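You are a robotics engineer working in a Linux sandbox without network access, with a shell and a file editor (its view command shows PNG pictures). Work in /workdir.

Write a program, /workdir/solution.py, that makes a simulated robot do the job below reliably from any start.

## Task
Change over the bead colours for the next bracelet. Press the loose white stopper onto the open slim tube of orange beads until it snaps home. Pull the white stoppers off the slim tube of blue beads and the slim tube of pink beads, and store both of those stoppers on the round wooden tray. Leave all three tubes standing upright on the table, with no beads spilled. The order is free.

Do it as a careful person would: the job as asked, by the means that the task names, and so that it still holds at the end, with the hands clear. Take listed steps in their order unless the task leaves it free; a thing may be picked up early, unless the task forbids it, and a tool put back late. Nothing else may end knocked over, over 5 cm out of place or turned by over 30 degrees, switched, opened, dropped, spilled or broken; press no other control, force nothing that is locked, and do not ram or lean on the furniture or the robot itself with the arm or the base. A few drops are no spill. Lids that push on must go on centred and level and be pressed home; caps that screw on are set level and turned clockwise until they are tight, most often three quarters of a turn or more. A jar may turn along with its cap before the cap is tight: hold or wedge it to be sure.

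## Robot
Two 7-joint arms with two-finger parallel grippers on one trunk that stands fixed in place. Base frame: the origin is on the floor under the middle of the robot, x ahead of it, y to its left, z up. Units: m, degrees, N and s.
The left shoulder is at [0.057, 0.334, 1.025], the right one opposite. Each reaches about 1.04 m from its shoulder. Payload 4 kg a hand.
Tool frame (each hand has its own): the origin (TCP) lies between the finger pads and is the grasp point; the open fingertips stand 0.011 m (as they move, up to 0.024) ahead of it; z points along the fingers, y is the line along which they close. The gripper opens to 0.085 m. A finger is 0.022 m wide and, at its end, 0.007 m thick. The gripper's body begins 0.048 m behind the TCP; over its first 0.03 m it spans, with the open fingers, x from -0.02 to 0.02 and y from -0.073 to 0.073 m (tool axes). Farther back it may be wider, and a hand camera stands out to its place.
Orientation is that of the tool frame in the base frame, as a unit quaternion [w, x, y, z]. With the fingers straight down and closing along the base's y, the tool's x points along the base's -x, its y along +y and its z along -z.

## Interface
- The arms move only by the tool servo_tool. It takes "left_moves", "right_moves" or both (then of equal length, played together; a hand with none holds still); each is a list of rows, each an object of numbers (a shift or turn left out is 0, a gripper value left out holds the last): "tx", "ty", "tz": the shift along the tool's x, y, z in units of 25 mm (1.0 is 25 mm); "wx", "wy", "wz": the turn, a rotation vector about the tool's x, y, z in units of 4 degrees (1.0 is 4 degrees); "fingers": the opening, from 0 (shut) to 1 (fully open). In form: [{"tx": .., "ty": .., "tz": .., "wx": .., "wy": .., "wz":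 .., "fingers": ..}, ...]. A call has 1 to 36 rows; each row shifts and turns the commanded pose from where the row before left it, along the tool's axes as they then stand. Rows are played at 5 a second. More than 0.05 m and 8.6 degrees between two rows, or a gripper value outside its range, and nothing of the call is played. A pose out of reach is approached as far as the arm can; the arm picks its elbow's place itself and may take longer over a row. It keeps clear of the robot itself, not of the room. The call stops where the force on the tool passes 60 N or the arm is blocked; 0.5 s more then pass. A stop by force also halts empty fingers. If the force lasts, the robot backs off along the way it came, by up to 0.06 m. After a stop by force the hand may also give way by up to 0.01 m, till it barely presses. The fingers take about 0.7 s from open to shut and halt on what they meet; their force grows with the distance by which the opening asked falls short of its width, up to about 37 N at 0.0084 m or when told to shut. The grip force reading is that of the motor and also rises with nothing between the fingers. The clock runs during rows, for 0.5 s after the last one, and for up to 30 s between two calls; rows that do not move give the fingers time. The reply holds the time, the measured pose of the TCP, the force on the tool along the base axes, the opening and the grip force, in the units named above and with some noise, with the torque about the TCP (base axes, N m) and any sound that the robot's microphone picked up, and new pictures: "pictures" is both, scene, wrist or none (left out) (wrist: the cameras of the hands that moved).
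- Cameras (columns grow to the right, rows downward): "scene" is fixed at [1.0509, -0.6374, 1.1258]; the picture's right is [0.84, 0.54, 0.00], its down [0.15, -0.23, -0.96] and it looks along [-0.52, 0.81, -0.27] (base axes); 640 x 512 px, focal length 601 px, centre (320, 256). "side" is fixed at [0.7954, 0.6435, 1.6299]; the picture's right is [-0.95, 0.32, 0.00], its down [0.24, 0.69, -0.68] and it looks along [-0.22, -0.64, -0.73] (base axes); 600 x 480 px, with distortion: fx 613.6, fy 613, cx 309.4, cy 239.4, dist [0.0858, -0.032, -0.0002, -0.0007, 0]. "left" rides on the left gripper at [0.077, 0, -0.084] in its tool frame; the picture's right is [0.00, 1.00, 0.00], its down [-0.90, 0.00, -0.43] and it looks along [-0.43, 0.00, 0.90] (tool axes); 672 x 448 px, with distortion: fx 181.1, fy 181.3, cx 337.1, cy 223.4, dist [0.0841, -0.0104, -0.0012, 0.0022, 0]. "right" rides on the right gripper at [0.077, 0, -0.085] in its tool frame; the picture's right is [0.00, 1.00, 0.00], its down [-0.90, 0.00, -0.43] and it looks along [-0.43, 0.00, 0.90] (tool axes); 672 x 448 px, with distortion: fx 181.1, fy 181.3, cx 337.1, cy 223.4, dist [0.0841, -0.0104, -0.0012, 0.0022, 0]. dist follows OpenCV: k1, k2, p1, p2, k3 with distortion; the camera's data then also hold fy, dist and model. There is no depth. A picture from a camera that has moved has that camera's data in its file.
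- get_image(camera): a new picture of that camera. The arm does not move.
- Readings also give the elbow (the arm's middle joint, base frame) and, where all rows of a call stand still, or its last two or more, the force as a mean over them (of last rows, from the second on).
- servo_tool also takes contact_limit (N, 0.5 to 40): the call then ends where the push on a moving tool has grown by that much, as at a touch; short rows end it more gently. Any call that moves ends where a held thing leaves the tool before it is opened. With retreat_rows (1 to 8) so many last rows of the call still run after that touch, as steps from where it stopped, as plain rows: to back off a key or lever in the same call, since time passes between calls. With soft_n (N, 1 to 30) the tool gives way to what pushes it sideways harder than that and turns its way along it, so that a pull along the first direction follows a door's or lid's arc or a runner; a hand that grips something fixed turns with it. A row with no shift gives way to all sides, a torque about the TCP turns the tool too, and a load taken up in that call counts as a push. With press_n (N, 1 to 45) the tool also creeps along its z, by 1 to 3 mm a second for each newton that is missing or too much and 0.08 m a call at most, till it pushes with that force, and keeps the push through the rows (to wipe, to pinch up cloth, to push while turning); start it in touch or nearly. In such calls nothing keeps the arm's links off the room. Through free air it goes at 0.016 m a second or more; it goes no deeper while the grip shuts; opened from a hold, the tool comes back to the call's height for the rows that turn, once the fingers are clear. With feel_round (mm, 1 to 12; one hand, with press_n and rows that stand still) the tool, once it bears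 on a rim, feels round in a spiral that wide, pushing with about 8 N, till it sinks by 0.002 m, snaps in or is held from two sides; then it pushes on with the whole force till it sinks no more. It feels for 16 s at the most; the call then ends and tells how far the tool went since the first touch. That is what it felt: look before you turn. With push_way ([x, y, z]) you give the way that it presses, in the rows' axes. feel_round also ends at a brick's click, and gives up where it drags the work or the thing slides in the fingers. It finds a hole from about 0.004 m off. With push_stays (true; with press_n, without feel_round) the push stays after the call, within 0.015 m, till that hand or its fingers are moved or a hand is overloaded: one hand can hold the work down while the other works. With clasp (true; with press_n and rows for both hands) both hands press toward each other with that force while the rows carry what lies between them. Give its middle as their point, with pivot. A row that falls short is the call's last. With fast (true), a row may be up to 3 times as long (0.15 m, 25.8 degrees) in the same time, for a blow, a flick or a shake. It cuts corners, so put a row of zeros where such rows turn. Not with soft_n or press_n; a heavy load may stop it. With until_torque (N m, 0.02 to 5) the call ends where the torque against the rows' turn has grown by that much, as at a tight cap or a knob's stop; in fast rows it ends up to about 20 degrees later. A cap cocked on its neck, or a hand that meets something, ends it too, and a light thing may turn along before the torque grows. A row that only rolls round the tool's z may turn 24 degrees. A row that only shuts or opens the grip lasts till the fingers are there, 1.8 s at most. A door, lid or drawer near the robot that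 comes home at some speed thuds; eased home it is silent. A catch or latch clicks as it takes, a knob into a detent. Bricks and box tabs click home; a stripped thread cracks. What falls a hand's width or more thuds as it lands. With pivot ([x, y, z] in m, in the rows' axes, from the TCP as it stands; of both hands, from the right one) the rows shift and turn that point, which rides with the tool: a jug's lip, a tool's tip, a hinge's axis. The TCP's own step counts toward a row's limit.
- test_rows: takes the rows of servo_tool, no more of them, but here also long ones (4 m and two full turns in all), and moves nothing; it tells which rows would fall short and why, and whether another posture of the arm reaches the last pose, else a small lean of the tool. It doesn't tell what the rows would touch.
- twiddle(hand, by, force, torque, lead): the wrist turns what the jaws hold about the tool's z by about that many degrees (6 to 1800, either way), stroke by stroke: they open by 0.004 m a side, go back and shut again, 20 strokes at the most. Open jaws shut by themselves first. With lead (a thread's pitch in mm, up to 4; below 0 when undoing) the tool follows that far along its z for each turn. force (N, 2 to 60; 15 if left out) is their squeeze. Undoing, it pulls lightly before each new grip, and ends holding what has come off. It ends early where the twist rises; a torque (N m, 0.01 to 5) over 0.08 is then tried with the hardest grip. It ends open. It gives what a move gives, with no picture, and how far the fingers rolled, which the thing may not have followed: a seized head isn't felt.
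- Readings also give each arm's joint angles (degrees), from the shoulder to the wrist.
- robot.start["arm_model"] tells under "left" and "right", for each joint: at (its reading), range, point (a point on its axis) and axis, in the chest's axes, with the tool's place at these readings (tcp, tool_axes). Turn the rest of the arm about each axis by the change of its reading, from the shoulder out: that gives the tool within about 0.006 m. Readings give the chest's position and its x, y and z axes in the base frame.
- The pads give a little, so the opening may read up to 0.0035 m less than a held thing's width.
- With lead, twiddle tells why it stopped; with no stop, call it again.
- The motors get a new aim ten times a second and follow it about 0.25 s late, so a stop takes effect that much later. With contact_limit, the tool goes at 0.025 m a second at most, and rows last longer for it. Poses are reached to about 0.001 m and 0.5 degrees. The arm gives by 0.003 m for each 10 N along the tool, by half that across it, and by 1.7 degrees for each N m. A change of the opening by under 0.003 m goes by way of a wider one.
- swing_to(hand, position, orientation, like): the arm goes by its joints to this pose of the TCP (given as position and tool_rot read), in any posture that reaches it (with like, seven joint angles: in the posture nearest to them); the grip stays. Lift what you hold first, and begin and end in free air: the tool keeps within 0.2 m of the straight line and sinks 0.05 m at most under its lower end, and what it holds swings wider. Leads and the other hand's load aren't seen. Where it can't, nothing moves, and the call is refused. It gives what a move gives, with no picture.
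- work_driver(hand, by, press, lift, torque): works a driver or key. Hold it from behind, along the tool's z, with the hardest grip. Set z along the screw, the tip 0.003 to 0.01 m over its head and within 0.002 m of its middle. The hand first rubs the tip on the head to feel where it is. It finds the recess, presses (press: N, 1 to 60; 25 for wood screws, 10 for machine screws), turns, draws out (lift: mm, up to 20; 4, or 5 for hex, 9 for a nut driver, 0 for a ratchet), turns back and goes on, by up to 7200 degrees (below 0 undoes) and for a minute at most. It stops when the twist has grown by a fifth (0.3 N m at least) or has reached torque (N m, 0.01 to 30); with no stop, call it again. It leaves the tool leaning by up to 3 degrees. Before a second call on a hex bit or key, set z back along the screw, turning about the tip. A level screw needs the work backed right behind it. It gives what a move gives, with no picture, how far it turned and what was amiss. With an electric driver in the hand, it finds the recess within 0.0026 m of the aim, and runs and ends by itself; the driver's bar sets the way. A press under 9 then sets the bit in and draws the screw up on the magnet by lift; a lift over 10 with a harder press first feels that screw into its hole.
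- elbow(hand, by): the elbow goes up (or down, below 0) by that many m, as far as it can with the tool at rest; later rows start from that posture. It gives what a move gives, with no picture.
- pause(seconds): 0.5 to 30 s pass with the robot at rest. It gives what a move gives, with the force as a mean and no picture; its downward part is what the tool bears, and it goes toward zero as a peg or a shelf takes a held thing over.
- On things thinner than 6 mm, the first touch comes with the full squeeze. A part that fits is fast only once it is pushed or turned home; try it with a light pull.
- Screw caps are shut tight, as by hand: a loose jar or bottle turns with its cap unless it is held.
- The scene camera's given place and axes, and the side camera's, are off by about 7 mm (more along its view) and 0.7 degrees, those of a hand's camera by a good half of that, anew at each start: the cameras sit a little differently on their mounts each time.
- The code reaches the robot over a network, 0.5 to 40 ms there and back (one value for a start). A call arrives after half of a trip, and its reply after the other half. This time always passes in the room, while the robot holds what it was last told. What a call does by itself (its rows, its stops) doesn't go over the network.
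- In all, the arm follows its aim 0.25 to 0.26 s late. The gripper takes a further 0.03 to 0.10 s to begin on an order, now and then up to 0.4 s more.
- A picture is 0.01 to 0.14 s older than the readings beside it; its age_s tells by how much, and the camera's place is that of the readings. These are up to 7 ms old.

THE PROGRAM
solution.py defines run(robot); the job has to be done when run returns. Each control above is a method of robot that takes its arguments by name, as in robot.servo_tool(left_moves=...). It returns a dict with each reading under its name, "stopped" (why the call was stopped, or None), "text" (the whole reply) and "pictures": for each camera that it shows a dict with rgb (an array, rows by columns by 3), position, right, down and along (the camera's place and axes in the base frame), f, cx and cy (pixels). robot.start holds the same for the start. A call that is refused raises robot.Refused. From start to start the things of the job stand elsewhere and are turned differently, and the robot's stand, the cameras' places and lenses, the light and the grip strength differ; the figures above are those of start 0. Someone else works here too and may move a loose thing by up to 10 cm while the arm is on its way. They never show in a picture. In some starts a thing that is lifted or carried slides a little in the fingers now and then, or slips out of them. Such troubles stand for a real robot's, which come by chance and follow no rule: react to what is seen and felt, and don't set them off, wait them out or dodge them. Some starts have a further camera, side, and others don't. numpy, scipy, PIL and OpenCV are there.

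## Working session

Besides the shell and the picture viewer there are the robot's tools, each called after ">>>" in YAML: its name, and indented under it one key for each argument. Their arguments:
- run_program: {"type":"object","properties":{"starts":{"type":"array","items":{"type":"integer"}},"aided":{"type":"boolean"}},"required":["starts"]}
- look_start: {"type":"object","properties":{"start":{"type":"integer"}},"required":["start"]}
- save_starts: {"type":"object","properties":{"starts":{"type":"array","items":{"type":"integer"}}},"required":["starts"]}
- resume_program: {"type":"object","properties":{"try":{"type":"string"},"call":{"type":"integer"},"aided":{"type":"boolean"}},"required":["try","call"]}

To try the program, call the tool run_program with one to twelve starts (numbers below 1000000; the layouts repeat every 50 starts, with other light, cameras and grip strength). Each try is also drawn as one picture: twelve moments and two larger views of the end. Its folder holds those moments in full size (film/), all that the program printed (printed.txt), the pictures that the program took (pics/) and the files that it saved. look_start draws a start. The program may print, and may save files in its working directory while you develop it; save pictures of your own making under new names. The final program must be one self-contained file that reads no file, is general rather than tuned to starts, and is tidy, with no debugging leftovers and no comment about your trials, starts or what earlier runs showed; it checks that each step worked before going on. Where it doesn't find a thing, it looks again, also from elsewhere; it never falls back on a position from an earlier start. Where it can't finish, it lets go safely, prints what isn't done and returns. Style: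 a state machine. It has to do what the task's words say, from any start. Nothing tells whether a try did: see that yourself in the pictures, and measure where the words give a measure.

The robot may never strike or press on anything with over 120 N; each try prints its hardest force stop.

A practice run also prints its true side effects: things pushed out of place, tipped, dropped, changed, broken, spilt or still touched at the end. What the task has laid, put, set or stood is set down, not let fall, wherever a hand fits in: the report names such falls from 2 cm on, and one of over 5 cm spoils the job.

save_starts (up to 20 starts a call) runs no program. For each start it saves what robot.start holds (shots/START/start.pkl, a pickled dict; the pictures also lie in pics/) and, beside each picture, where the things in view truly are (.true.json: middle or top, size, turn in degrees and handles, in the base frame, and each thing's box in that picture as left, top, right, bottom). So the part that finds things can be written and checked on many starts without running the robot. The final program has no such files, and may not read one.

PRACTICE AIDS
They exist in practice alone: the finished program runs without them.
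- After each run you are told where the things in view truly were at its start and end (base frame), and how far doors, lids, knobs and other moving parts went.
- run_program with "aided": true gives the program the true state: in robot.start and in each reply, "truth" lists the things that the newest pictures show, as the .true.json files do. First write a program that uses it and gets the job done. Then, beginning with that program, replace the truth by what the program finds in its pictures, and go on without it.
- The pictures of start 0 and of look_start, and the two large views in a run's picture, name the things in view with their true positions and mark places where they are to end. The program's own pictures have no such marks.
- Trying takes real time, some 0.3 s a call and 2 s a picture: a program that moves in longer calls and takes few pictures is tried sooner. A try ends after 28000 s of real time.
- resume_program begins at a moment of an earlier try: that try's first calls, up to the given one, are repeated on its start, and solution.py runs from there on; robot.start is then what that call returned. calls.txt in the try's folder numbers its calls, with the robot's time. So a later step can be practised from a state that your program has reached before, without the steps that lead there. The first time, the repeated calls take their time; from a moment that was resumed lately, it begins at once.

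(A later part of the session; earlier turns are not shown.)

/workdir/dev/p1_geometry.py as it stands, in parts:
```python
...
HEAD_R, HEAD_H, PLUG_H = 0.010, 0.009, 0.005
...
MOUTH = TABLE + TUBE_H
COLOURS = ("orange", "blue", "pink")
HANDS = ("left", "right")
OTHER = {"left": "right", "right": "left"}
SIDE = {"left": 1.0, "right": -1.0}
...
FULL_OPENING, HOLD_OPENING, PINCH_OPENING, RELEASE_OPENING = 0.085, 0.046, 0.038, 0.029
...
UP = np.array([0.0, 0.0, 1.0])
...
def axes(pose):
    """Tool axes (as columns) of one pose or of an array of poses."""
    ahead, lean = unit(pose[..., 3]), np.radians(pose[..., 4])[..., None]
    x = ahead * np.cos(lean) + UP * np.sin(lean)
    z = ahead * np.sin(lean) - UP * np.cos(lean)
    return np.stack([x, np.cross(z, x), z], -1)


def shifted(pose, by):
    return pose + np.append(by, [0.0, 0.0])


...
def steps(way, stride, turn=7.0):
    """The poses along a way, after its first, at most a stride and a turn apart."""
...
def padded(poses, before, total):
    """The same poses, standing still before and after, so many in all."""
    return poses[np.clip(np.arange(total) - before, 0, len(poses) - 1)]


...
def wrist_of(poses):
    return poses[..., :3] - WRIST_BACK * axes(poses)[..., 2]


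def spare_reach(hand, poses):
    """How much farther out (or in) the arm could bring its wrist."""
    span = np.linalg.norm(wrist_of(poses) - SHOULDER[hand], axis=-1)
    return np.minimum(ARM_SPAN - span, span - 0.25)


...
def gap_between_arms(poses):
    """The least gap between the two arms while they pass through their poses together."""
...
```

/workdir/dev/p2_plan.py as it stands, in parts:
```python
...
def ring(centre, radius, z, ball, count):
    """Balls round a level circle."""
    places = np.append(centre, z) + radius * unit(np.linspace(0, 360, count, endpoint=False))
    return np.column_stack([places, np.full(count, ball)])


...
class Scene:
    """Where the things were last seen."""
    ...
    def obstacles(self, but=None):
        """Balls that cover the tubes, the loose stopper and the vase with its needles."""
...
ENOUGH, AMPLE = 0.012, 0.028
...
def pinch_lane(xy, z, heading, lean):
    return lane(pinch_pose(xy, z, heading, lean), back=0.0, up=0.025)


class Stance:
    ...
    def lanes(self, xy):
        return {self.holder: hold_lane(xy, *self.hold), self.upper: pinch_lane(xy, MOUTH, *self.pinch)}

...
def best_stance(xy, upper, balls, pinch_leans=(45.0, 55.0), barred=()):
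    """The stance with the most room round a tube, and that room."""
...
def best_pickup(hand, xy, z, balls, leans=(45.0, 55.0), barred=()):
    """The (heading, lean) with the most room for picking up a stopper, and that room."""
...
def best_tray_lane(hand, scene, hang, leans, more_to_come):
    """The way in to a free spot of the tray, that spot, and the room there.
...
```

View /workdir/dev/m1.png

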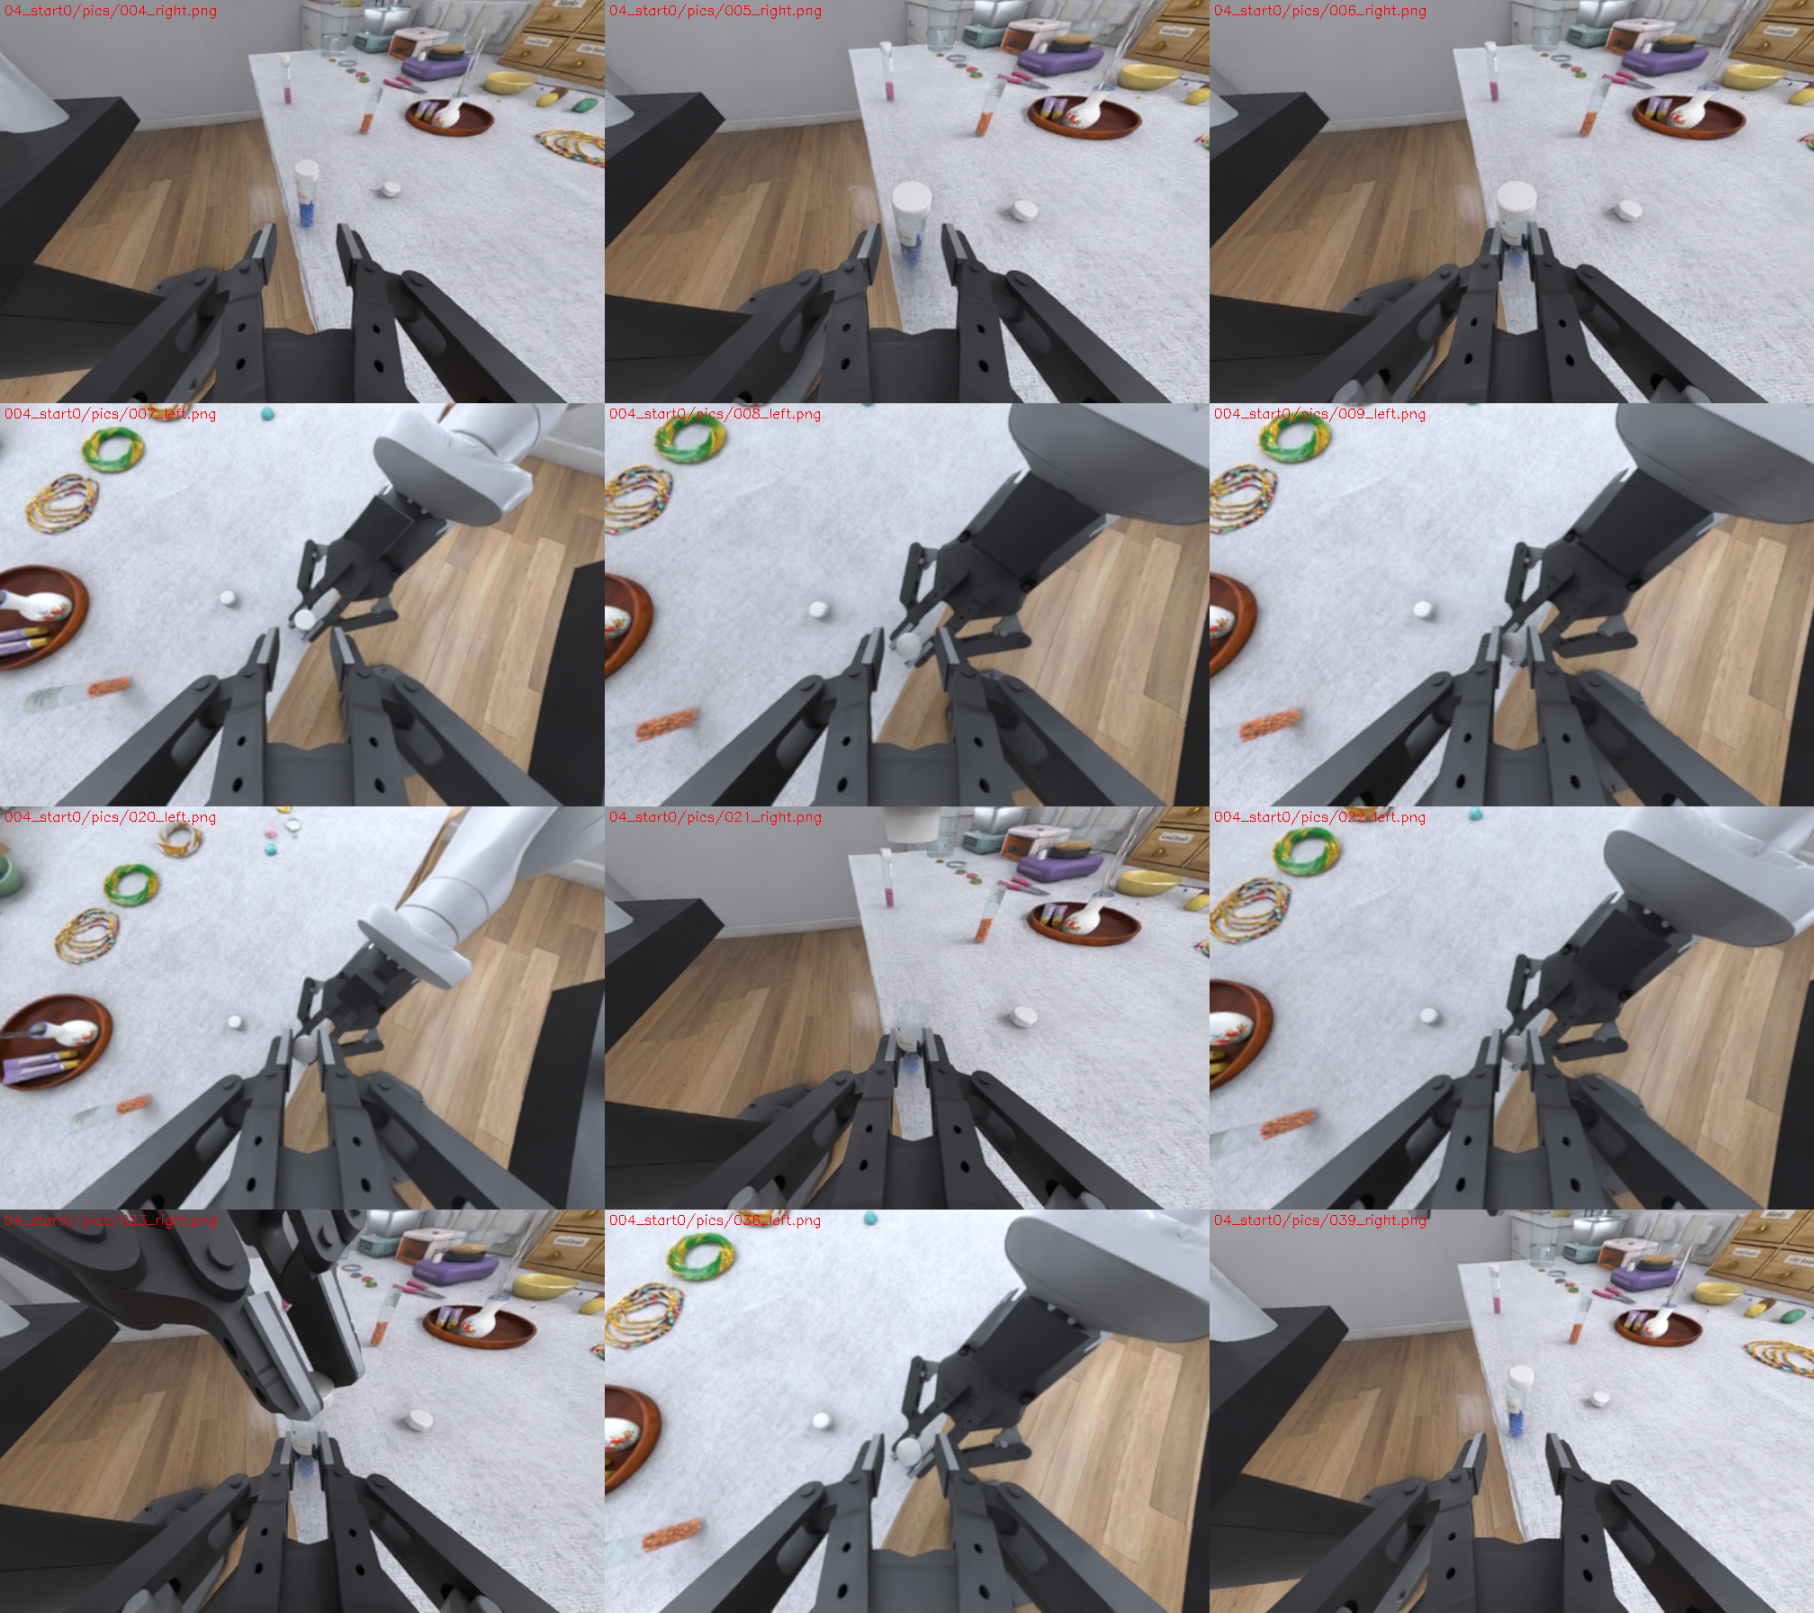

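```bash
cd /workdir; cat > dev/p3_rig.py <<'EOF'


# ------------------------------------------------------------------ driving the arms

class Setback(Exception):
    """A step did not go as planned."""


LOOKOUT = {hand: np.array([0.50, 0.26 * SIDE[hand], 0.98, -30.0 * SIDE[hand], 35.0]) for hand in HANDS}
POSTURE = [-5.0, 15.0, -5.0, 115.0, -50.0, 25.0, 75.0]
FAST, STEADY, SLOW, CREEP = 0.040, 0.022, 0.008, 0.0015  # strides of one row
ROW_KEYS = ("tx", "ty", "tz", "wx", "wy", "wz")


class Rig:
    """The two arms, with the pose that each was last told to take."""

    def __init__(self, robot):
        self.robot = robot
        self.reading = dict(robot.start)
        self.aim, self.pose = {}, {}
        for hand in HANDS:
            self.adopt(hand)

    def measured(self, hand):
        w, x, y, z = self.reading[f"{hand}_tool_rot"]
        return np.array(self.reading[f"{hand}_position"]), Rotation.from_quat([x, y, z, w]).as_matrix()

    def adopt(self, hand):
        """Go on from where the hand really is."""
        position, turn = self.aim[hand] = self.measured(hand)
        heading = math.degrees(math.atan2(turn[0, 1], -turn[1, 1]))
        lean = math.degrees(math.atan2(turn[2, 0], -turn[2, 2]))
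        self.pose[hand] = np.array([*position, heading, lean])

    def settle(self, hand, pose):
        self.pose[hand], self.aim[hand] = pose, (pose[:3], axes(pose))

    def width(self, hand):
        return self.reading[f"{hand}_width"]

    def heard(self, sound):
        return any(sound in line for line in self.reading["text"].splitlines() if line.startswith("heard"))

    def rows(self, hand, poses):
        position, turn = self.aim[hand]
        rows = []
        for pose in poses:
            shift = turn.T @ (pose[:3] - position) / 0.025
            spin = np.degrees(Rotation.from_matrix(turn.T @ axes(pose)).as_rotvec()) / 4
            rows.append(dict(zip(ROW_KEYS, map(float, [*shift, *spin]))))
            position, turn = pose[:3], axes(pose)
        return rows

    def play(self, paths, openings=None, **options):
        """Play the hands' poses together; the reason is returned if that was cut short."""
        total = max(map(len, paths.values()))
        for first in range(0, total, 36):
            parts = {hand: padded(poses, 0, total)[first:first + 36] for hand, poses in paths.items()}
            moves = {f"{hand}_moves": self.rows(hand, part) for hand, part in parts.items()}
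            for hand, opening in (openings or {}).items():
                moves[f"{hand}_moves"][0]["fingers"] = opening / FULL_OPENING
            self.reading.update(self.robot.servo_tool(**moves, **options))
            stopped = self.reading["stopped"]
            for hand, part in parts.items():
                self.settle(hand, part[-1])
                if stopped or "press_n" in options:
                    self.adopt(hand)
            if stopped:
                return stopped
        return None

    def follow(self, paths, openings=None):
        """Play the hands' poses and make sure that they got there."""
        stopped = self.play(paths, openings)
        if stopped:
            raise Setback(stopped)
        for hand in paths:
            if np.linalg.norm(self.measured(hand)[0] - self.pose[hand][:3]) > 0.008:
                self.adopt(hand)
                raise Setback(f"the {hand} hand fell short")

    def move(self, ways, stride, openings=None):
        """Take each hand through its poses in straight lines."""
        self.follow({hand: steps([self.pose[hand], *way], stride) for hand, way in ways.items()}, openings)

    def grip(self, hand, *openings):
        """Set the fingers to one opening after another; the last width is returned."""
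        rows = [{"fingers": opening / FULL_OPENING} for opening in openings]
        self.reading.update(self.robot.servo_tool(**{f"{hand}_moves": rows}))
        if self.reading["stopped"]:
            self.adopt(hand)
        return self.width(hand)

    def swing(self, hand, pose):
        """Bring an arm to a pose by its joints, into the working posture if it can."""
        x, y, z, w = map(float, Rotation.from_matrix(axes(pose)).as_quat())
        goal = {"hand": hand, "position": pose[:3].tolist(), "orientation": [w, x, y, z]}
        for posture in ({"like": POSTURE}, {}):
            try:
                self.reading.update(self.robot.swing_to(**goal, **posture))
            except self.robot.Refused:
                continue
            if not self.reading["stopped"]:
                self.settle(hand, pose)
                return True
            self.adopt(hand)
        return False

    def out_of_reach(self, paths):
        """The hands that would fall short on these paths."""
        total = max(map(len, paths.values()))
        kept = np.unique(np.linspace(0, total - 1, min(total, 36)).round().astype(int))
        moves = {f"{hand}_moves": self.rows(hand, padded(poses, 0, total)[kept]) for hand, poses in paths.items()}
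        text = self.robot.test_rows(**moves)["text"]
        return [hand for hand in paths if f"{hand} hand would fall short" in text]

    def route(self, goals):
        """Paths for both hands to their goals that keep the arms apart, or None."""
        idle = [hand for hand in HANDS if hand not in goals]
        for detour, parked in itertools.product(([], ["right"], ["left"], HANDS), ([], idle)):
            paths = {}
            for hand in HANDS:
                goal = goals.get(hand, LOOKOUT[hand] if hand in parked else self.pose[hand])
                paths[hand] = steps([self.pose[hand], *[LOOKOUT[hand]] * (hand in detour), goal], FAST)
            if min(spare_reach(hand, paths[hand]).min() for hand in HANDS) < -0.01:
                continue
            for wait, late in itertools.product((0, 4, 8, 16), HANDS):
                total = max(len(paths[late]) + wait, len(paths[OTHER[late]]))
                timed = {hand: padded(np.vstack([self.pose[hand], paths[hand]]), wait * (hand == late), total + 1)[1:]
                         for hand in HANDS}
                if gap_between_arms(timed) > 0.025:
                    return timed
        return None

    def travel(self, goals, openings=None):
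        """Cross above the table to hovering poses."""
        paths = self.route(goals)
        if paths is None:
            raise Setback("the arms are in each other's way")
        self.follow(paths, openings)
EOF
cat > dev/a_machine.py <<'EOF'


import pickle
np.set_printoptions(precision=4, suppress=True, linewidth=160)

class Logged:
    def __init__(s, robot):
        s._r = robot; s.start = robot.start; s.Refused = robot.Refused; s.log = [('start', 'start', {}, robot.start)]; s.tag = ''
    def __getattr__(s, name):
        f = getattr(s._r, name)
        def call(**kw):
            rep = f(**kw); s.log.append((s.tag, name, kw, rep))
            extra = [l for l in rep['text'].split('\n') if not l.startswith(('left', 'right', 'time_s', 'chest'))] if name != 'test_rows' else rep['text']
            if name == 'test_rows':
                if 'every row' not in extra: print('   test', extra[:400])
            elif name != 'get_image' and (extra or rep['stopped']): print('  ', s.tag, rep.get('time_s'), rep['stopped'] or '', str(extra)[:300])
            return rep
        return call

def proj(cam, P):
    d = np.asarray(P, float) - cam['position']; z = d @ cam['along']
    return int(cam['f'] * (d @ cam['right']) / z + cam['cx']), int(cam['f'] * (d @ cam['down']) / z + cam['cy'])

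class Job:
    def __init__(s, robot):
        s.robot = robot; s.rig = Rig(robot); s.scene = Scene(); s.stoppers = []; s.stored = []; s.barred = set()
        tubes = [np.array(t['centre'][:2]) for t in robot.start['truth'] if t['name'] == 'seed bead tube']
        for l in LAYOUTS.values():
            if all(min(np.linalg.norm(t - v) for v in l['tubes'].values()) < 0.003 for t in tubes):
                s.scene.tubes = {c: np.array(l['tubes'][c[0]]) for c in COLOURS}; s.scene.tray = np.array(l['tray'][:2])
        s.scene.loose = s.scene.tray - [.214, .151]
        s.truth(robot.start['truth'])
    def truth(s, T):
        sc = s.scene
        for t in T:
            xy = np.array(t['centre'][:2])
            if t['name'] == 'seed bead tube':
                c = min(COLOURS, key=lambda c: np.linalg.norm(sc.tubes[c] - xy))
                if np.linalg.norm(sc.tubes[c] - xy) > 0.003 or t['tilt'] > 3: print('   MOVED', s.rig.reading['time_s'], c, sc.tubes[c], t['centre'], t['tilt'])
                sc.tubes[c] = xy
            elif t['name'] == 'round wooden tray':
                if np.linalg.norm(sc.tray - xy) > 0.003: print('   MOVED tray', s.rig.reading['time_s'], sc.tray, xy)
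                sc.tray = xy
            elif t['name'] == 'bead tube stopper' and sc.loose is not None and t['centre'][2] < 0.773 and np.linalg.norm(xy - sc.tray) > 0.07:
                if np.linalg.norm(sc.loose - xy) > 0.003: print('   MOVED loose', s.rig.reading['time_s'], sc.loose, t['centre'], t['tilt'])
                sc.loose = xy
        sc.vase = sc.tray + [-.035, -.028]
        o = []
        for a, b in (((-.058, .008), (.004, .062)), ((-.041, .002), (.02, .056))):
            for t in np.linspace(0, 1, 15):
                for e in (-.005, 0, .005): o.append(sc.tray + [a[0] + (b[0] - a[0]) * t - e * .66, a[1] + (b[1] - a[1]) * t + e * .75])
        sc.on_tray = np.vstack([o] + [ring(p, 0.007, 0, 0, 10)[:, :2] for p in s.stored])
    def look(s, tag, *cams):
        s.robot.tag = tag; T = []
        for c in cams:
            if c in s.robot.start['pictures']:
                rep = s.robot.get_image(camera=c); T = rep.get('truth', []); s.truth(T)
        s.stoppers = [(t['centre'], t['tilt']) for t in T if t['name'] == 'bead tube stopper']
    def inhand(s, hand):
        p, R = s.rig.measured(hand)
        if s.stoppers:
            c, tilt = min(s.stoppers, key=lambda t: np.linalg.norm(t[0] - p))
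            print('   in hand', s.rig.reading['time_s'], (R.T @ (c - p) * 1000).round(1), 'tilt', tilt, 'w', s.rig.width(hand))
            return c - p
    def fetch(s):
        rig, sc = s.rig, s.scene
        for attempt in range(4):
            opts = {h: best_pickup(h, sc.loose, 0.7662, sc.obstacles('loose')) for h in HANDS}
            hand = 'left' if opts['left'][1] > min(ENOUGH, opts['right'][1]) else 'right'
            opt = opts[hand][0]; print('fetch', hand, opts)
            was = sc.loose; ln = pinch_lane(sc.loose, 0.7662, *opt)
            rig.travel({hand: ln[0]}, {hand: PINCH_OPENING}); s.look('fetch hover', hand)
            if np.linalg.norm(sc.loose - was) > 0.01: continue
            ln = pinch_lane(sc.loose, 0.7662, *opt)
            rig.move({hand: ln[:2]}, STEADY); s.look('fetch near', hand)
            if np.linalg.norm(sc.loose - was) > 0.01:
                rig.move({hand: ln[:1]}, STEADY); continue
            ln = pinch_lane(sc.loose, 0.7662, *opt)
            rig.move({hand: ln[1:]}, SLOW); s.look('fetch at', hand)
            w = rig.grip(hand, 0.028, 0.022, 0.0); print('   width', w, rig.reading[hand + '_force'])
            sc.loose = None
            rig.move({hand: ln[1:2]}, SLOW); s.look('fetch lifted', hand); s.inhand(hand)
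            rig.move({hand: ln[:1]}, STEADY); s.look('fetch up', hand); s.inhand(hand)
            return hand, opt[1]
    def hold(s, colour, upper, leans, carrying):
        rig, sc = s.rig, s.scene
        for attempt in range(6):
            st, room = best_stance(sc.tubes[colour], upper, sc.obstacles(colour), leans, s.barred)
            print('hold', colour, rig.reading['time_s'], st and (st.hold, st.pinch), round(room, 4))
            if st is None or room < 0.006: raise Setback('no stance')
            was = sc.tubes[colour]; ln = st.lanes(was)
            paths = rig.route({h: ln[h][0] for h in HANDS})
            if paths is None: raise Setback('no route')
            bad = rig.out_of_reach({h: np.vstack([paths[h], np.linspace(ln[h][0], ln[h][1], 4)[1:], ln[h][2:]]) for h in HANDS})
            if bad:
                s.barred |= {(h, ln[h][2, 3]) for h in bad}; continue
            rig.follow(paths, {st.holder: HOLD_OPENING, **({} if carrying else {upper: PINCH_OPENING})})
            s.look(colour + ' hover', *HANDS[::-1 if upper == 'left' else 1])
            if carrying: s.inhand(upper)
            if np.linalg.norm(sc.tubes[colour] - was) > 0.01: continue
            ln = st.lanes(sc.tubes[colour])
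            rig.move({h: ln[h][:2] for h in HANDS}, STEADY); s.look(colour + ' near', st.holder, upper)
            if np.linalg.norm(sc.tubes[colour] - was) > 0.01:
                rig.move({h: ln[h][:1] for h in HANDS}, STEADY); continue
            ln = st.lanes(sc.tubes[colour])
            rig.move({st.holder: ln[st.holder][1:]}, SLOW); s.look(colour + ' in', st.holder)
            w = rig.grip(st.holder, 0.030, 0.022, 0.0); print('   width', w, rig.reading[st.holder + '_force'], [rig.reading[h + '_joint angles'] for h in HANDS])
            s.look(colour + ' held', st.holder, upper)
            return st, ln
    def leave(s, st, ln, colour):
        rig = s.rig
        rig.grip(st.holder, 0.024, 0.032, HOLD_OPENING)
        rig.move({st.holder: ln[st.holder][1:2]}, SLOW); s.look(colour + ' left', st.holder)
        rig.move({h: ln[h][:1] for h in HANDS}, STEADY); s.look(colour + ' up', st.holder, st.upper)
    def press(s):
        rig, sc = s.rig, s.scene
        hand, lean = s.fetch()
        st, ln = s.hold('orange', hand, (lean,), True)
        off = s.inhand(hand)
        if rig.width(hand) < 0.012: raise Setback('lost')
        pose = rig.pose[hand].copy(); pose[:3] = np.append(sc.tubes['orange'], MOUTH + 0.007 + 0.003) - off
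        rig.move({hand: [np.append(pose[:2], rig.pose[hand][2:]), pose]}, SLOW); s.look('orange poised', st.holder, hand)
        s.robot.tag = 'press'
        rig.play({hand: np.array([pose] * 3)}, press_n=20, feel_round=4, push_way=(axes(pose).T @ -UP).tolist())
        s.look('orange pressed', st.holder, hand); s.inhand(hand); print('   ', s.stoppers, (rig.pose[hand] - pose).round(4))
        rig.grip(hand, 0.024, 0.030, PINCH_OPENING)
        rig.move({hand: ln[hand][1:2]}, SLOW); s.look('orange capped', st.holder, hand)
        s.leave(st, ln, 'orange')
    def pull(s, colour, more):
        rig, sc = s.rig, s.scene
        st, ln = s.hold(colour, 'left', (45.0, 55.0), False); hand = 'left'
        ln[hand] = pinch_lane(sc.tubes[colour], MOUTH + 0.0002, *st.pinch)
        rig.move({hand: ln[hand][1:]}, SLOW)
        w = rig.grip(hand, 0.028, 0.022, 0.0); print('   width', w, rig.reading[hand + '_force']); s.look(colour + ' pinched', hand)
        rig.move({hand: ln[hand][1:2]}, 0.004); s.look(colour + ' pulled', st.holder, hand); s.inhand(hand)
        s.leave(st, ln, colour); s.inhand(hand)
        for attempt in range(4):
            was = sc.tray
            tl, spot, room = best_tray_lane(hand, sc, PLUG_H, (st.pinch[1] - 4, st.pinch[1], st.pinch[1] + 4), more)
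            print('store', rig.reading['time_s'], spot - sc.tray, tl[2, 3:], round(room, 4))
            rig.out_of_reach({hand: steps([rig.pose[hand], *tl], FAST)})
            rig.travel({hand: tl[0]}); s.look(colour + ' tray hover', hand); s.inhand(hand)
            if np.linalg.norm(sc.tray - was) > 0.005: continue
            if rig.width(hand) < 0.012: raise Setback('lost')
            rig.move({hand: tl[1:2]}, STEADY); s.look(colour + ' tray near', hand); s.inhand(hand)
            if np.linalg.norm(sc.tray - was) > 0.005:
                rig.move({hand: tl[:1]}, STEADY); continue
            rig.move({hand: [shifted(tl[2], 0.007 * UP)]}, SLOW)
            rig.play({hand: steps([rig.pose[hand], shifted(tl[2], -0.005 * UP)], CREEP)}, contact_limit=3)
            print('   set', (rig.pose[hand] - tl[2]).round(4), rig.reading[hand + '_force'])
            rig.grip(hand, 0.024, RELEASE_OPENING)
            rig.move({hand: [shifted(tl[2], 0.007 * UP), tl[1]]}, SLOW); s.look(colour + ' set near', hand)
            rig.move({hand: tl[:1]}, STEADY); s.look(colour + ' set hover', hand)
            s.stored.append(spot); s.truth([]); return
    def run(s):
        rig = s.rig
        for hand in HANDS: print('swing', rig.swing(hand, LOOKOUT[hand]), rig.reading['time_s'], rig.reading[hand + '_joint angles'])
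        s.look('survey', 'left', 'right', 'scene', 'side')
        try:
            s.press()
            s.pull('blue', True); s.pull('pink', False)
            rig.travel(LOOKOUT, {h: FULL_OPENING for h in HANDS})
        except Setback as e:
            print('SETBACK', e)
        s.look('final', 'left', 'right', 'scene', 'side'); print(rig.reading['time_s'], s.stoppers)

def run(robot):
    robot = Logged(robot)
    try:
        Job(robot).run()
    finally:
        pickle.dump(robot.log, open('log.pkl', 'wb'))
EOF
cat > dev/mk_aided.sh <<'EOF'
cd /workdir; (cat dev/p1_geometry.py dev/p2_plan.py dev/p3_rig.py; echo; echo "LAYOUTS = $(cat dev/layouts.json | tr -d '\n')"; cat dev/a_machine.py) > solution.py
EOF
sh dev/mk_aided.sh; head -c 400 dev/layouts.json
cat > dev/t_route.py <<'EOF'
import json,time
src=''.join(open('/workdir/dev/%s.py'%n).read() for n in ('p1_geometry','p2_plan','p3_rig'))
exec(src)
np.set_printoptions(precision=3,suppress=True)
L=json.load(open('/workdir/dev/layouts.json'))
print({h:spare_reach(h,LOOKOUT[h]) for h in HANDS}, wrist_of(LOOKOUT['left']))
class R(Rig):
    def __init__(s): s.pose=dict(LOOKOUT)
for k,l in L.items():
    sc=Scene(); sc.tray=np.array(l['tray'][:2]); sc.vase=sc.tray+[-.035,-.028]; sc.tubes={c:np.array(v) for c,v in l['tubes'].items()}; sc.loose=sc.tray-[.214,.151]
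    r=R(); out=[]; t=time.time()
    def go(g):
        p=r.route(g)
        if p is None: out.append('NONE'); r.pose.update(g); return
        out.append(len(p['left'])); r.pose={h:p[h][-1] for h in HANDS}
    po,pr=best_pickup('left',sc.loose,.766,sc.obstacles('loose')); go({'left':pinch_lane(sc.loose,.766,*po)[0]}); sc.loose=None
    for c in 'obp':
        st,rm=best_stance(sc.tubes[c],'left',sc.obstacles(c))
        if st is None: out.append('x'); continue
        ln=st.lanes(sc.tubes[c]); go({h:ln[h][0] for h in HANDS})
        if c!='o': go({'left':pinch_lane(sc.tray+[.03,0],.77,-65,55)[0]})
    go(LOOKOUT)
    print(k,out,'%.1f'%(time.time()-t))
EOF
python3 dev/t_route.py
```

```text
{"0": {"tubes": {"o": [0.714, 0.086], "b": [0.548, -0.088], "p": [0.598, 0.269]}, "loose": [[0.67, -0.07, 0.767]], "tray": [0.884, 0.081, 0.766]}, "1": {"tubes": {"o": [0.57, -0.052], "b": [0.574, 0.027], "p": [0.771, 0.241]}, "loose": [[0.62, -0.12, 0.767]], "tray": [0.834, 0.031, 0.766]}, "2": {"tubes": {"o": [0.644, -0.359], "b": [0.588, 0.135], "p": [0.557, -0.114]}, "loose": [[0.57, -0.17, 0.{'left': np.float64(0.10608472485297449), 'right': np.float64(0.10608472485297449)} [0.346 0.349 1.234]
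0 [10, 8, 10, 'NONE', 10, 'NONE', 12] 0.2
1 ['NONE', 'NONE', 16, 8, 10, 12, 11] 0.4
2 ['NONE', 27, 13, 7, 7, 7, 11] 0.3
3 ['NONE', 25, 8, 'NONE', 10, 'NONE', 14] 0.3
4 [10, 9, 7, 'NONE', 8, 'NONE', 14] 0.1
5 [11, 10, 14, 9, 8, 8, 12] 0.1
6 [11, 7, 8, 12, 10, 9, 10] 0.1
7 [9, 9, 8, 9, 10, 6, 11] 0.1
8 [11, 8, 11, 'NONE', 11, 'NONE', 14] 0.1
9 [10, 12, 5, 9, 12, 12, 13] 0.1
10 [10, 8, 7, 6, 6, 6, 11] 0.1
11 [10, 7, 5, 6, 7, 7, 11] 0.1
12 [10, 7, 8, 5, 'x', 10] 0.1
13 [10, 7, 12, 'NONE', 9, 'NONE', 12] 0.1
14 [11, 7, 5, 'NONE', 9, 'NONE', 12] 0.1
15 [10, 8, 9, 8, 9, 9, 11] 0.1
16 [10, 9, 10, 'NONE', 11, 'NONE', 'NONE'] 0.2
17 [9, 8, 4, 6, 11, 10, 10] 0.1
18 ['NONE', 18, 8, 11, 9, 8, 10] 0.3
19 [9, 8, 15, 8, 8, 5, 12] 0.1
20 [10, 7, 10, 8, 6, 6, 11] 0.1
21 [11, 8, 9, 6, 7, 7, 11] 0.1
22 [11, 7, 7, 'NONE', 11, 'NONE', 13] 0.1
23 [9, 8, 13, 7, 6, 6, 10] 0.1
24 [10, 8, 6, 9, 13, 13, 11] 0.1
25 [11, 10, 3, 'NONE', 15, 'NONE', 12] 0.1
26 [11, 'x', 7, 'NONE', 12, 'NONE', 13] 0.1
27 [9, 7, 5, 11, 10, 8, 10] 0.1
28 [11, 7, 6, 'NONE', 7, 'NONE', 12] 0.1
29 [10, 7, 9, 9, 10, 13, 10] 0.1
30 ['NONE', 13, 8, 8, 10, 7, 10] 0.2
31 [10, 8, 6, 'NONE', 5, 'NONE', 12] 0.1
32 [10, 10, 15, 8, 6, 6, 11] 0.1
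33 [11, 7, 6, 'NONE', 9, 'NONE', 12] 0.1
34 [10, 8, 'NONE', 9, 'NONE', 9, 12] 0.1
35 [11, 7, 6, 9, 8, 5, 11] 0.1
36 [10, 8, 13, 6, 11, 7, 11] 0.1
37 [10, 12, 6, 11, 13, 12, 11] 0.1
38 [11, 7, 4, 10, 11, 11, 12] 0.1
39 [11, 8, 'x', 5, 'NONE', 12] 0.1
```

```bash
cd /workdir; python3 - <<'EOF'
s=open('dev/p3_rig.py').read()
s=s.replace('''POSTURE = [''','''ASIDE = {hand: np.array([0.44, 0.42 * SIDE[hand], 0.98, -10.0 * SIDE[hand], 25.0]) for hand in HANDS}
POSTURE = [''')
s=s.replace("goal = goals.get(hand, LOOKOUT[hand] if hand in parked","goal = goals.get(hand, ASIDE[hand] if hand in parked").replace("*[LOOKOUT[hand]] * (hand in detour)","*[ASIDE[hand]] * (hand in detour)")
open('dev/p3_rig.py','w').write(s)
s=open('dev/t_route.py').read()
s=s.replace("sc.tray+[.03,0],.77,-65,55","sc.tray+[.03,0],.77,-55,57").replace("wrist_of(LOOKOUT['left']))","wrist_of(LOOKOUT['left']),spare_reach('left',ASIDE['left']))")
s=s.replace("out.append('NONE');","out.append('NONE%s'%[round(float(spare_reach(h,g[h])),3) for h in g]);")
open('dev/t_route.py','w').write(s)
EOF
python3 dev/t_route.py; sh dev/mk_aided.sh
```

```text
{'left': np.float64(0.10608472485297449), 'right': np.float64(0.10608472485297449)} [0.346 0.349 1.234] 0.11246853514590255
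0 [10, 8, 10, 10, 10, 10, 12] 0.2
1 [11, 15, 23, 8, 10, 17, 11] 0.1
2 [11, 13, 13, 7, 7, 7, 11] 0.1
3 [11, 12, 8, 8, 10, 18, 12] 0.1
4 [10, 9, 7, 7, 8, 8, 14] 0.1
5 [11, 10, 14, 14, 10, 8, 12] 0.1
6 [11, 7, 8, 15, 14, 9, 10] 0.1
7 [9, 9, 8, 9, 10, 6, 11] 0.1
8 [11, 8, 11, 7, 11, 18, 12] 0.1
9 [10, 12, 5, 9, 12, 12, 13] 0.1
10 [10, 8, 7, 6, 6, 6, 11] 0.1
11 [10, 7, 5, 5, 7, 7, 11] 0.1
12 [10, 7, 8, 5, 'x', 10] 0.1
13 [10, 7, 12, 18, 14, 5, 12] 0.1
14 [11, 7, 5, 9, 9, 5, 12] 0.1
15 [10, 8, 9, 8, 9, 9, 11] 0.1
16 [10, 9, 10, 10, 11, 20, 12] 0.1
17 [9, 8, 4, 6, 11, 9, 10] 0.1
18 [10, 15, 8, 15, 13, 8, 10] 0.1
19 [9, 8, 19, 8, 8, 16, 10] 0.1
20 [10, 7, 10, 8, 5, 5, 11] 0.1
21 [11, 8, 9, 6, 7, 7, 11] 0.1
22 [11, 7, 7, 5, 11, 17, 12] 0.1
23 [9, 8, 13, 7, 6, 6, 10] 0.1
24 [10, 8, 6, 9, 13, 17, 11] 0.1
25 [11, 10, 3, 4, 15, 7, 12] 0.1
26 [11, 'x', 7, 9, 12, 17, 12] 0.1
27 [9, 7, 5, 11, 10, 7, 10] 0.1
28 [11, 7, 6, 10, 7, 16, 12] 0.1
29 [10, 7, 9, 9, 10, 17, 10] 0.1
30 [10, 13, 8, 7, 10, 7, 10] 0.1
31 [10, 8, 6, 4, 5, 4, 12] 0.1
32 [10, 10, 15, 8, 6, 6, 11] 0.1
33 [11, 7, 6, 8, 9, 9, 12] 0.1
34 [10, 8, 'NONE[0.217, 0.06]', 9, 'NONE[0.096, 0.22]', 8, 12] 0.1
35 [11, 7, 6, 9, 8, 6, 11] 0.1
36 [10, 8, 13, 6, 11, 7, 11] 0.1
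37 [10, 12, 6, 11, 13, 16, 11] 0.1
38 [11, 7, 4, 10, 11, 11, 12] 0.1
39 [11, 8, 'x', 5, 7, 12] 0.1
```

```bash
cd /workdir; python3 - <<'EOF'
s=open('dev/p3_rig.py').read()
s=s.replace('''        idle = [hand for hand in HANDS if hand not in goals]
''','''        idle = [hand for hand in HANDS if hand not in goals]
        ends = {hand: np.array([self.pose[hand], goals.get(hand, ASIDE[hand])]) for hand in HANDS}
        needed = min(0.025, gap_between_arms(ends) - 0.002)
''').replace("gap_between_arms(timed) > 0.025","gap_between_arms(timed) > needed")
open('dev/p3_rig.py','w').write(s)
EOF
python3 dev/t_route.py | grep NONE; sh dev/mk_aided.sh
```

```text
34 [10, 8, 'NONE[0.217, 0.06]', 9, 'NONE[0.096, 0.22]', 8, 12] 0.1
```

>>> run_program:
  starts: [0]
  aided: true

```text
start 0: the program ran to its end; ended at 115 s after 122 calls; force stops 0; side effects: none; picture: runs/006_start0/film.png
truly, at the start (base frame, m): seed bead tube middle [0.714, 0.086, 0.8], turned 108.0 degrees; seed bead tube middle [0.548, -0.088, 0.8], turned -64.0 degrees; round wooden tray middle [0.884, 0.081, 0.766], turned -150.0 degrees; seed bead tube middle [0.598, 0.269, 0.8], turned 83.0 degrees; bead tube stopper middle [0.598, 0.269, 0.842], turned 83.0 degrees; bead tube stopper middle [0.548, -0.088, 0.842], turned -64.0 degrees; bead tube stopper middle [0.67, -0.07, 0.767], turned -90.0 degrees; resin pendant middle [0.853, 0.356, 0.763], turned -60.0 degrees; resin pendant middle [0.853, 0.449, 0.763], turned -110.0 degrees; resin pendant middle [0.865, 0.402, 0.763], turned -85.0 degrees; tool drawer middle [0.739, 0.37, 0.641], slid to 0.0 (shut 0.0, open 0.32)
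truly, at the end (base frame, m): seed bead tube middle [0.714, 0.086, 0.8], turned 108.0 degrees; seed bead tube middle [0.548, -0.088, 0.8], turned -64.0 degrees; round wooden tray middle [0.884, 0.081, 0.766], turned -150.0 degrees; seed bead tube middle [0.598, 0.269, 0.8], turned 83.0 degrees; bead tube stopper middle [0.714, 0.086, 0.842], turned -100.0 degrees; polished cabochon stone middle [0.825, -0.42, 0.765], turned -90.0 degrees; resin pendant middle [0.853, 0.356, 0.763], turned -60.0 degrees; glue tube cap middle [0.828, 0.091, 0.77], turned -48.0 degrees; long beading needle middle [0.851, 0.064, 0.826], turned -153.0 degrees; long beading needle middle [0.852, 0.064, 0.826], turned -153.0 degrees; long beading needle middle [0.852, 0.063, 0.827], turned -152.0 degrees; long beading needle middle [0.855, 0.062, 0.827], turned -153.0 degrees; small glue tube middle [0.857, 0.116, 0.771], turned -48.0 degrees; glue tube cap middle [0.845, 0.085, 0.77], turned -48.0 degrees; resin pendant middle [0.865, 0.402, 0.763], turned -85.0 degrees
truly, parts that move: tool drawer slides from 0 (shut) to 320 (open) mm: 0 at the start, 0 to 0 on the way, 0 at the end; round nose pliers handle turns from 0 (shut) to 13 (open) degrees: -0 at the start, -0 to -0 on the way, -0 at the end
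   in hand 28.7 [-10.8  -0.2  23.6] tilt 0 w 0.0196
   press 34.6 stopped in row 3 (left hand): it sank and bears again, or is held from two sides; the commanded pose is now the measured one ['the left tool went since the first touch: [-0.0003, 0.0004, -0.0011]', 'heard: snap', 'stopped in row 3 (left hand): it sank and bears again, or is held from two sides; the commanded pose is now the measured one']
   in hand 34.6 [-11.1  -0.   23.3] tilt 1 w 0.0196
    [([0.714, 0.086, 0.842], 1), ([0.598, 0.269, 0.842], 0), ([0.548, -0.088, 0.842], 0)] [ 0.0003  0.0002 -0.0082 -0.5462  1.0883]
hold blue 42.8 ((np.float64(60.0), 70.0), (np.float64(-70.0), 55.0)) 0.0198
   width 0.0184 [-0.5, 0.0, -0.4] [[-14.1, 62.4, -63.0, 108.5, -41.7, -10.2, 103.9], [-51.0, 106.9, -77.7, 122.7, -35.9, -23.6, 143.9]]
   width 0.0199 [-1.0, 0.1, -0.2]
   blue pinched 56.0  ['heard: pop']
   in hand 56.0 [-9.3  0.5 21.6] tilt 0 w 0.0199
   in hand 61.1 [-9.2 -0.5 20.9] tilt 0 w 0.0199
store 61.1 [ 0.036 -0.006] [-58.  59.] 0.0123
   in hand 64.9 [-9.2 -0.4 21.3] tilt 4 w 0.0199
   in hand 66.6 [-9.   0.1 20.7] tilt 4 w 0.0199
   blue tray near 71.2 stopped in row 9 (left hand): the force on the tool changed by as much as was asked; the commanded pose now lies on the row's line, as far along as the tool got ["stopped in row 9 (left hand): the force on the tool changed by as much as was asked; the commanded pose now lies on the row's line, as far along as the tool got"]
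   set [ 0.0013 -0.0013 -0.0015  0.0299  0.0024] [0.1, -0.8, 1.0]
hold pink 76.8 ((np.float64(60.0), 70.0), (np.float64(-70.0), 55.0)) 0.0198
   width 0.0177 [-0.5, 1.3, -0.2] [[-46.0, 52.8, -38.1, 97.5, -38.4, 44.1, 120.3], [4.9, 106.7, -89.0, 88.2, -15.8, -37.6, 115.6]]
   width 0.0199 [1.4, 0.2, 0.3]
   pink pinched 90.4  ['heard: pop']
   in hand 90.4 [-9.6 -0.7 21.8] tilt 0 w 0.0199
   in hand 95.8 [-9.3 -0.5 22. ] tilt 0 w 0.0199
store 95.8 [0.018 0.018] [-51.  51.] 0.0143
   in hand 99.4 [-9.3 -0.  22.7] tilt 4 w 0.0199
   in hand 101.7 [-9.  -0.1 22.1] tilt 4 w 0.0199
   pink tray near 106.5 stopped in row 9 (left hand): the force on the tool changed by as much as was asked; the commanded pose now lies on the row's line, as far along as the tool got ["stopped in row 9 (left hand): the force on the tool changed by as much as was asked; the commanded pose now lies on the row's line, as far along as the tool got"]
   set [ 0.0002 -0.0011 -0.0012 -0.0251  0.3696] [-0.2, -0.6, 0.7]
114.8 [([0.714, 0.086, 0.842], 0)]
```

View /workdir/runs/006_start0/film.png

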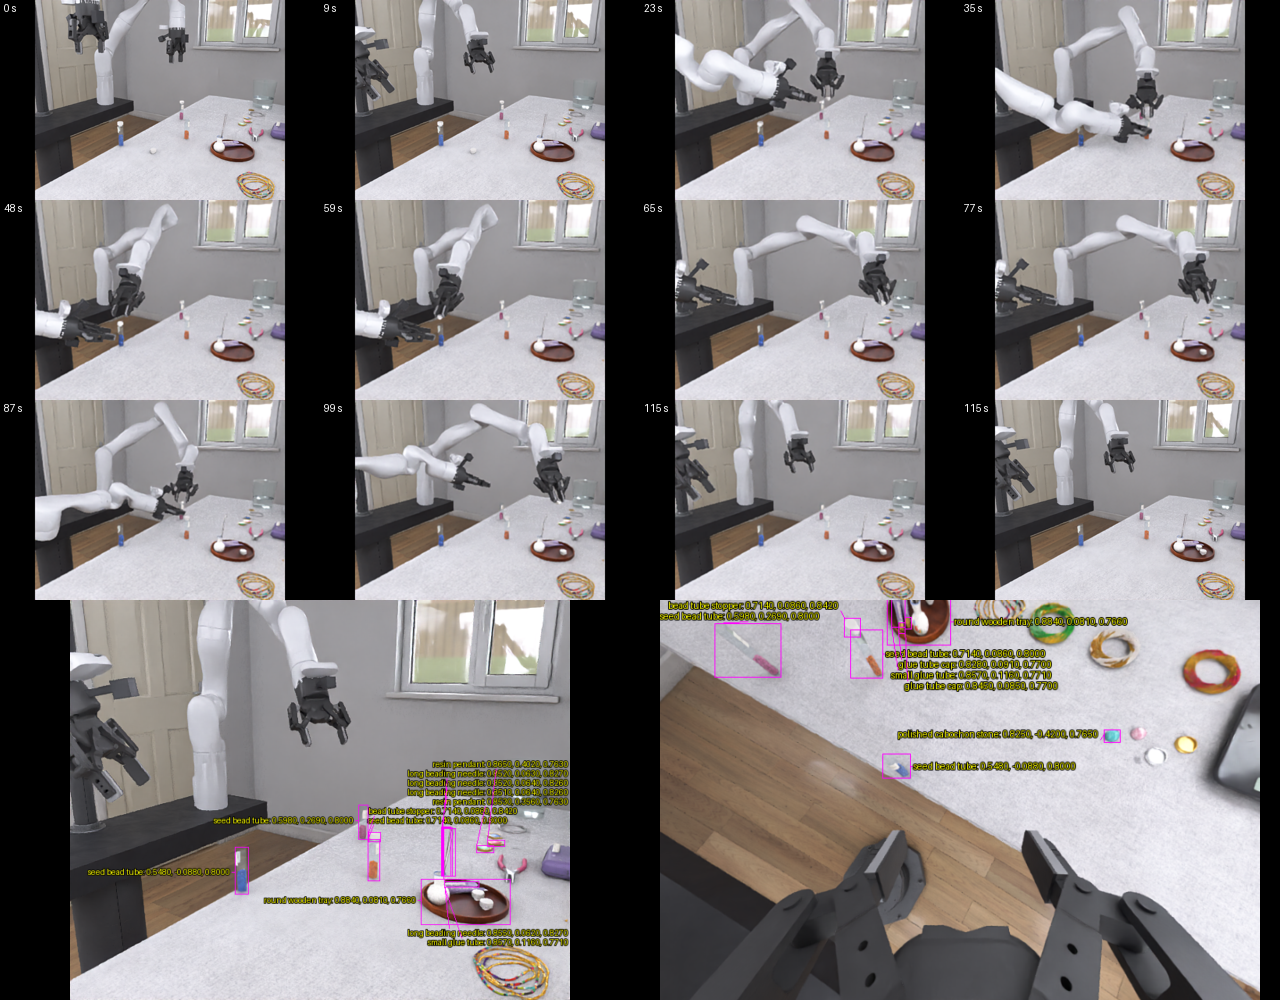

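```bash
cd /workdir; head -20 runs/006_start0/printed.txt | cut -c1-250; python3 - <<'EOF'
import pickle
L=pickle.load(open('runs/006_start0/log.pkl','rb'))
for i,(tag,name,kw,rep) in enumerate(L):
    if name=='get_image': print(i,tag,kw['camera'],end=' | ')
EOF
ls runs/006_start0/pics | grep png | tr '\n' ' '; du -sh runs/006_start0
```

```text
swing True 5.1 [-15.9, 7.7, -13.1, 124.2, -44.4, 24.5, 70.7]
swing True 9.4 [-11.5, 7.3, -8.6, 124.4, -44.9, 24.7, 70.7]
fetch left {'left': ((np.float64(-50.0), 55.0), np.float64(0.028027599034873004)), 'right': ((np.float64(70.0), 55.0), np.float64(0.03148613715601875))}
   width 0.0196 [-0.1, 0.8, -0.1]
   in hand 18.6 [-11.3   0.   22.6] tilt 1 w 0.0196
   in hand 20.4 [-11.   -0.3  23.1] tilt 1 w 0.0196
hold orange 20.4 ((np.float64(70.0), 70.0), (np.float64(-60.0), 55.0)) 0.0198
   in hand 22.9 [-11.3   0.3  23.6] tilt 0 w 0.0196
   width 0.019 [-0.5, 0.5, -0.5] [[-22.4, 57.7, -43.0, 89.3, -44.6, 18.6, 105.2], [-13.0, 85.6, -57.1, 76.1, -54.4, 15.0, 135.7]]
   in hand 28.7 [-10.8  -0.2  23.6] tilt 0 w 0.0196
   press 34.6 stopped in row 3 (left hand): it sank and bears again, or is held from two sides; the commanded pose is now the measured one ['the left tool went since the first touch: [-0.0003, 0.0004, -0.0011]', 'heard: snap', 'stopped in row 3 (left
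   in hand 34.6 [-11.1  -0.   23.3] tilt 1 w 0.0196
    [([0.714, 0.086, 0.842], 1), ([0.598, 0.269, 0.842], 0), ([0.548, -0.088, 0.842], 0)] [ 0.0003  0.0002 -0.0082 -0.5462  1.0883]
hold blue 42.8 ((np.float64(60.0), 70.0), (np.float64(-70.0), 55.0)) 0.0198
   width 0.0184 [-0.5, 0.0, -0.4] [[-14.1, 62.4, -63.0, 108.5, -41.7, -10.2, 103.9], [-51.0, 106.9, -77.7, 122.7, -35.9, -23.6, 143.9]]
   width 0.0199 [-1.0, 0.1, -0.2]
   blue pinched 56.0  ['heard: pop']
   in hand 56.0 [-9.3  0.5 21.6] tilt 0 w 0.0199
   in hand 61.1 [-9.2 -0.5 20.9] tilt 0 w 0.0199
store 61.1 [ 0.036 -0.006] [-58.  59.] 0.0123
3 survey left | 4 survey right | 5 survey scene | 6 survey side | 8 fetch hover left | 10 fetch near left | 12 fetch at left | 15 fetch lifted left | 17 fetch up left | 20 orange hover right | 21 orange hover left | 23 orange near right | 24 orange near left | 26 orange in right | 28 orange held right | 29 orange held left | 31 orange poised right | 32 orange poised left | 34 orange pressed right | 35 orange pressed left | 38 orange capped right | 39 orange capped left | 42 orange left right | 44 orange up right | 45 orange up left | 48 blue hover right | 49 blue hover left | 51 blue near right | 52 blue near left | 54 blue in right | 56 blue held right | 57 blue held left | 60 blue pinched left | 62 blue pulled right | 63 blue pulled left | 66 blue left right | 68 blue up right | 69 blue up left | 72 blue tray hover left | 74 blue tray near left | 79 blue set near left | 81 blue set hover left | 84 pink hover right | 85 pink hover left | 87 pink near right | 88 pink near left | 90 pink in right | 92 pink held right | 93 pink held left | 96 pink pinched left | 98 pink pulled right | 99 pink pulled left | 102 pink left right | 104 pink up right | 105 pink up left | 108 pink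 tray hover left | 110 pink tray near left | 115 pink set near left | 117 pink set hover left | 119 final left | 120 final right | 121 final scene | 122 final side | 000_left.png 000_right.png 000_scene.png 000_side.png 004_left.png 005_right.png 006_scene.png 007_side.png 009_left.png 011_left.png 014_left.png 017_left.png 019_left.png 023_right.png 024_left.png 026_right.png 027_left.png 029_right.png 032_right.png 033_left.png 035_right.png 036_left.png 039_right.png 040_left.png 043_right.png 044_left.png 048_right.png 050_right.png 051_left.png 054_right.png 055_left.png 058_right.png 059_left.png 061_right.png 063_right.png 064_left.png 068_left.png 070_right.png 071_left.png 075_right.png 077_right.png 078_left.png 082_left.png 084_left.png 090_left.png 093_left.png 096_right.png 097_left.png 100_right.png 101_left.png 103_right.png 105_right.png 106_left.png 110_left.png 112_right.png 113_left.png 117_right.png 119_right.png 120_left.png 124_left.png 126_left.png 132_left.png 134_left.png 137_left.png 138_right.png 139_scene.png 140_side.png 89M	runs/006_start0
```

```bash
cd /workdir; cat > dev/logs.py <<'EOF'
import pickle, glob, cv2, numpy as np
def load(run):
    return pickle.load(open(glob.glob('/workdir/runs/%s*/log.pkl'%run)[0],'rb'))
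def pics(run):
    out=[]; reading={}
    for i,(tag,name,kw,rep) in enumerate(load(run)):
        if name!='test_rows': reading={**reading,**{k:v for k,v in rep.items() if k.startswith(('left_','right_','time'))}}
        if name=='get_image': out.append(dict(i=i,tag=tag,name=kw['camera'],cam=rep['pictures'][kw['camera']],truth=rep.get('truth',[]),reading=reading))
    return out
def sheet(ims,out,cols,labels=None,scale=1.0):
    h=max(i.shape[0] for i in ims); w=max(i.shape[1] for i in ims); rows=(len(ims)+cols-1)//cols
    M=np.zeros((rows*h,cols*w,3),np.uint8)
    for k,i in enumerate(ims):
        r,c=divmod(k,cols)
        if i.ndim==2: i=np.dstack([i]*3)
        M[r*h:r*h+i.shape[0],c*w:c*w+i.shape[1]]=i
        if labels: cv2.putText(M,labels[k],(c*w+3,r*h+13),0,0.45,(255,0,0),1)
    if scale!=1: M=cv2.resize(M,None,fx=scale,fy=scale,interpolation=cv2.INTER_AREA)
    cv2.imwrite(out,M[...,::-1])
EOF
cd dev; python3 - <<'EOF'
from logs import *
P=pics('006')
sel=[p for p in P if p['i'] in (3,4,8,10,20,21,23,24,48,49,72,81)]
sheet([p['cam']['rgb'] for p in sel],'m1.png',3,[p['tag']+' '+p['name'] for p in sel],0.9)
L=load('006')
for h in ('left','right'):
    e=np.array([r[h+'_elbow'] for t,n,k,r in L if h+'_elbow' in r]); print(h,e.min(0),e.max(0))
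EOF
```

```text
left [0.111  0.3501 1.0474] [0.4793 0.5844 1.4435]
right [ 0.1111 -0.7052  0.9088] [ 0.48   -0.3033  1.4417]
```

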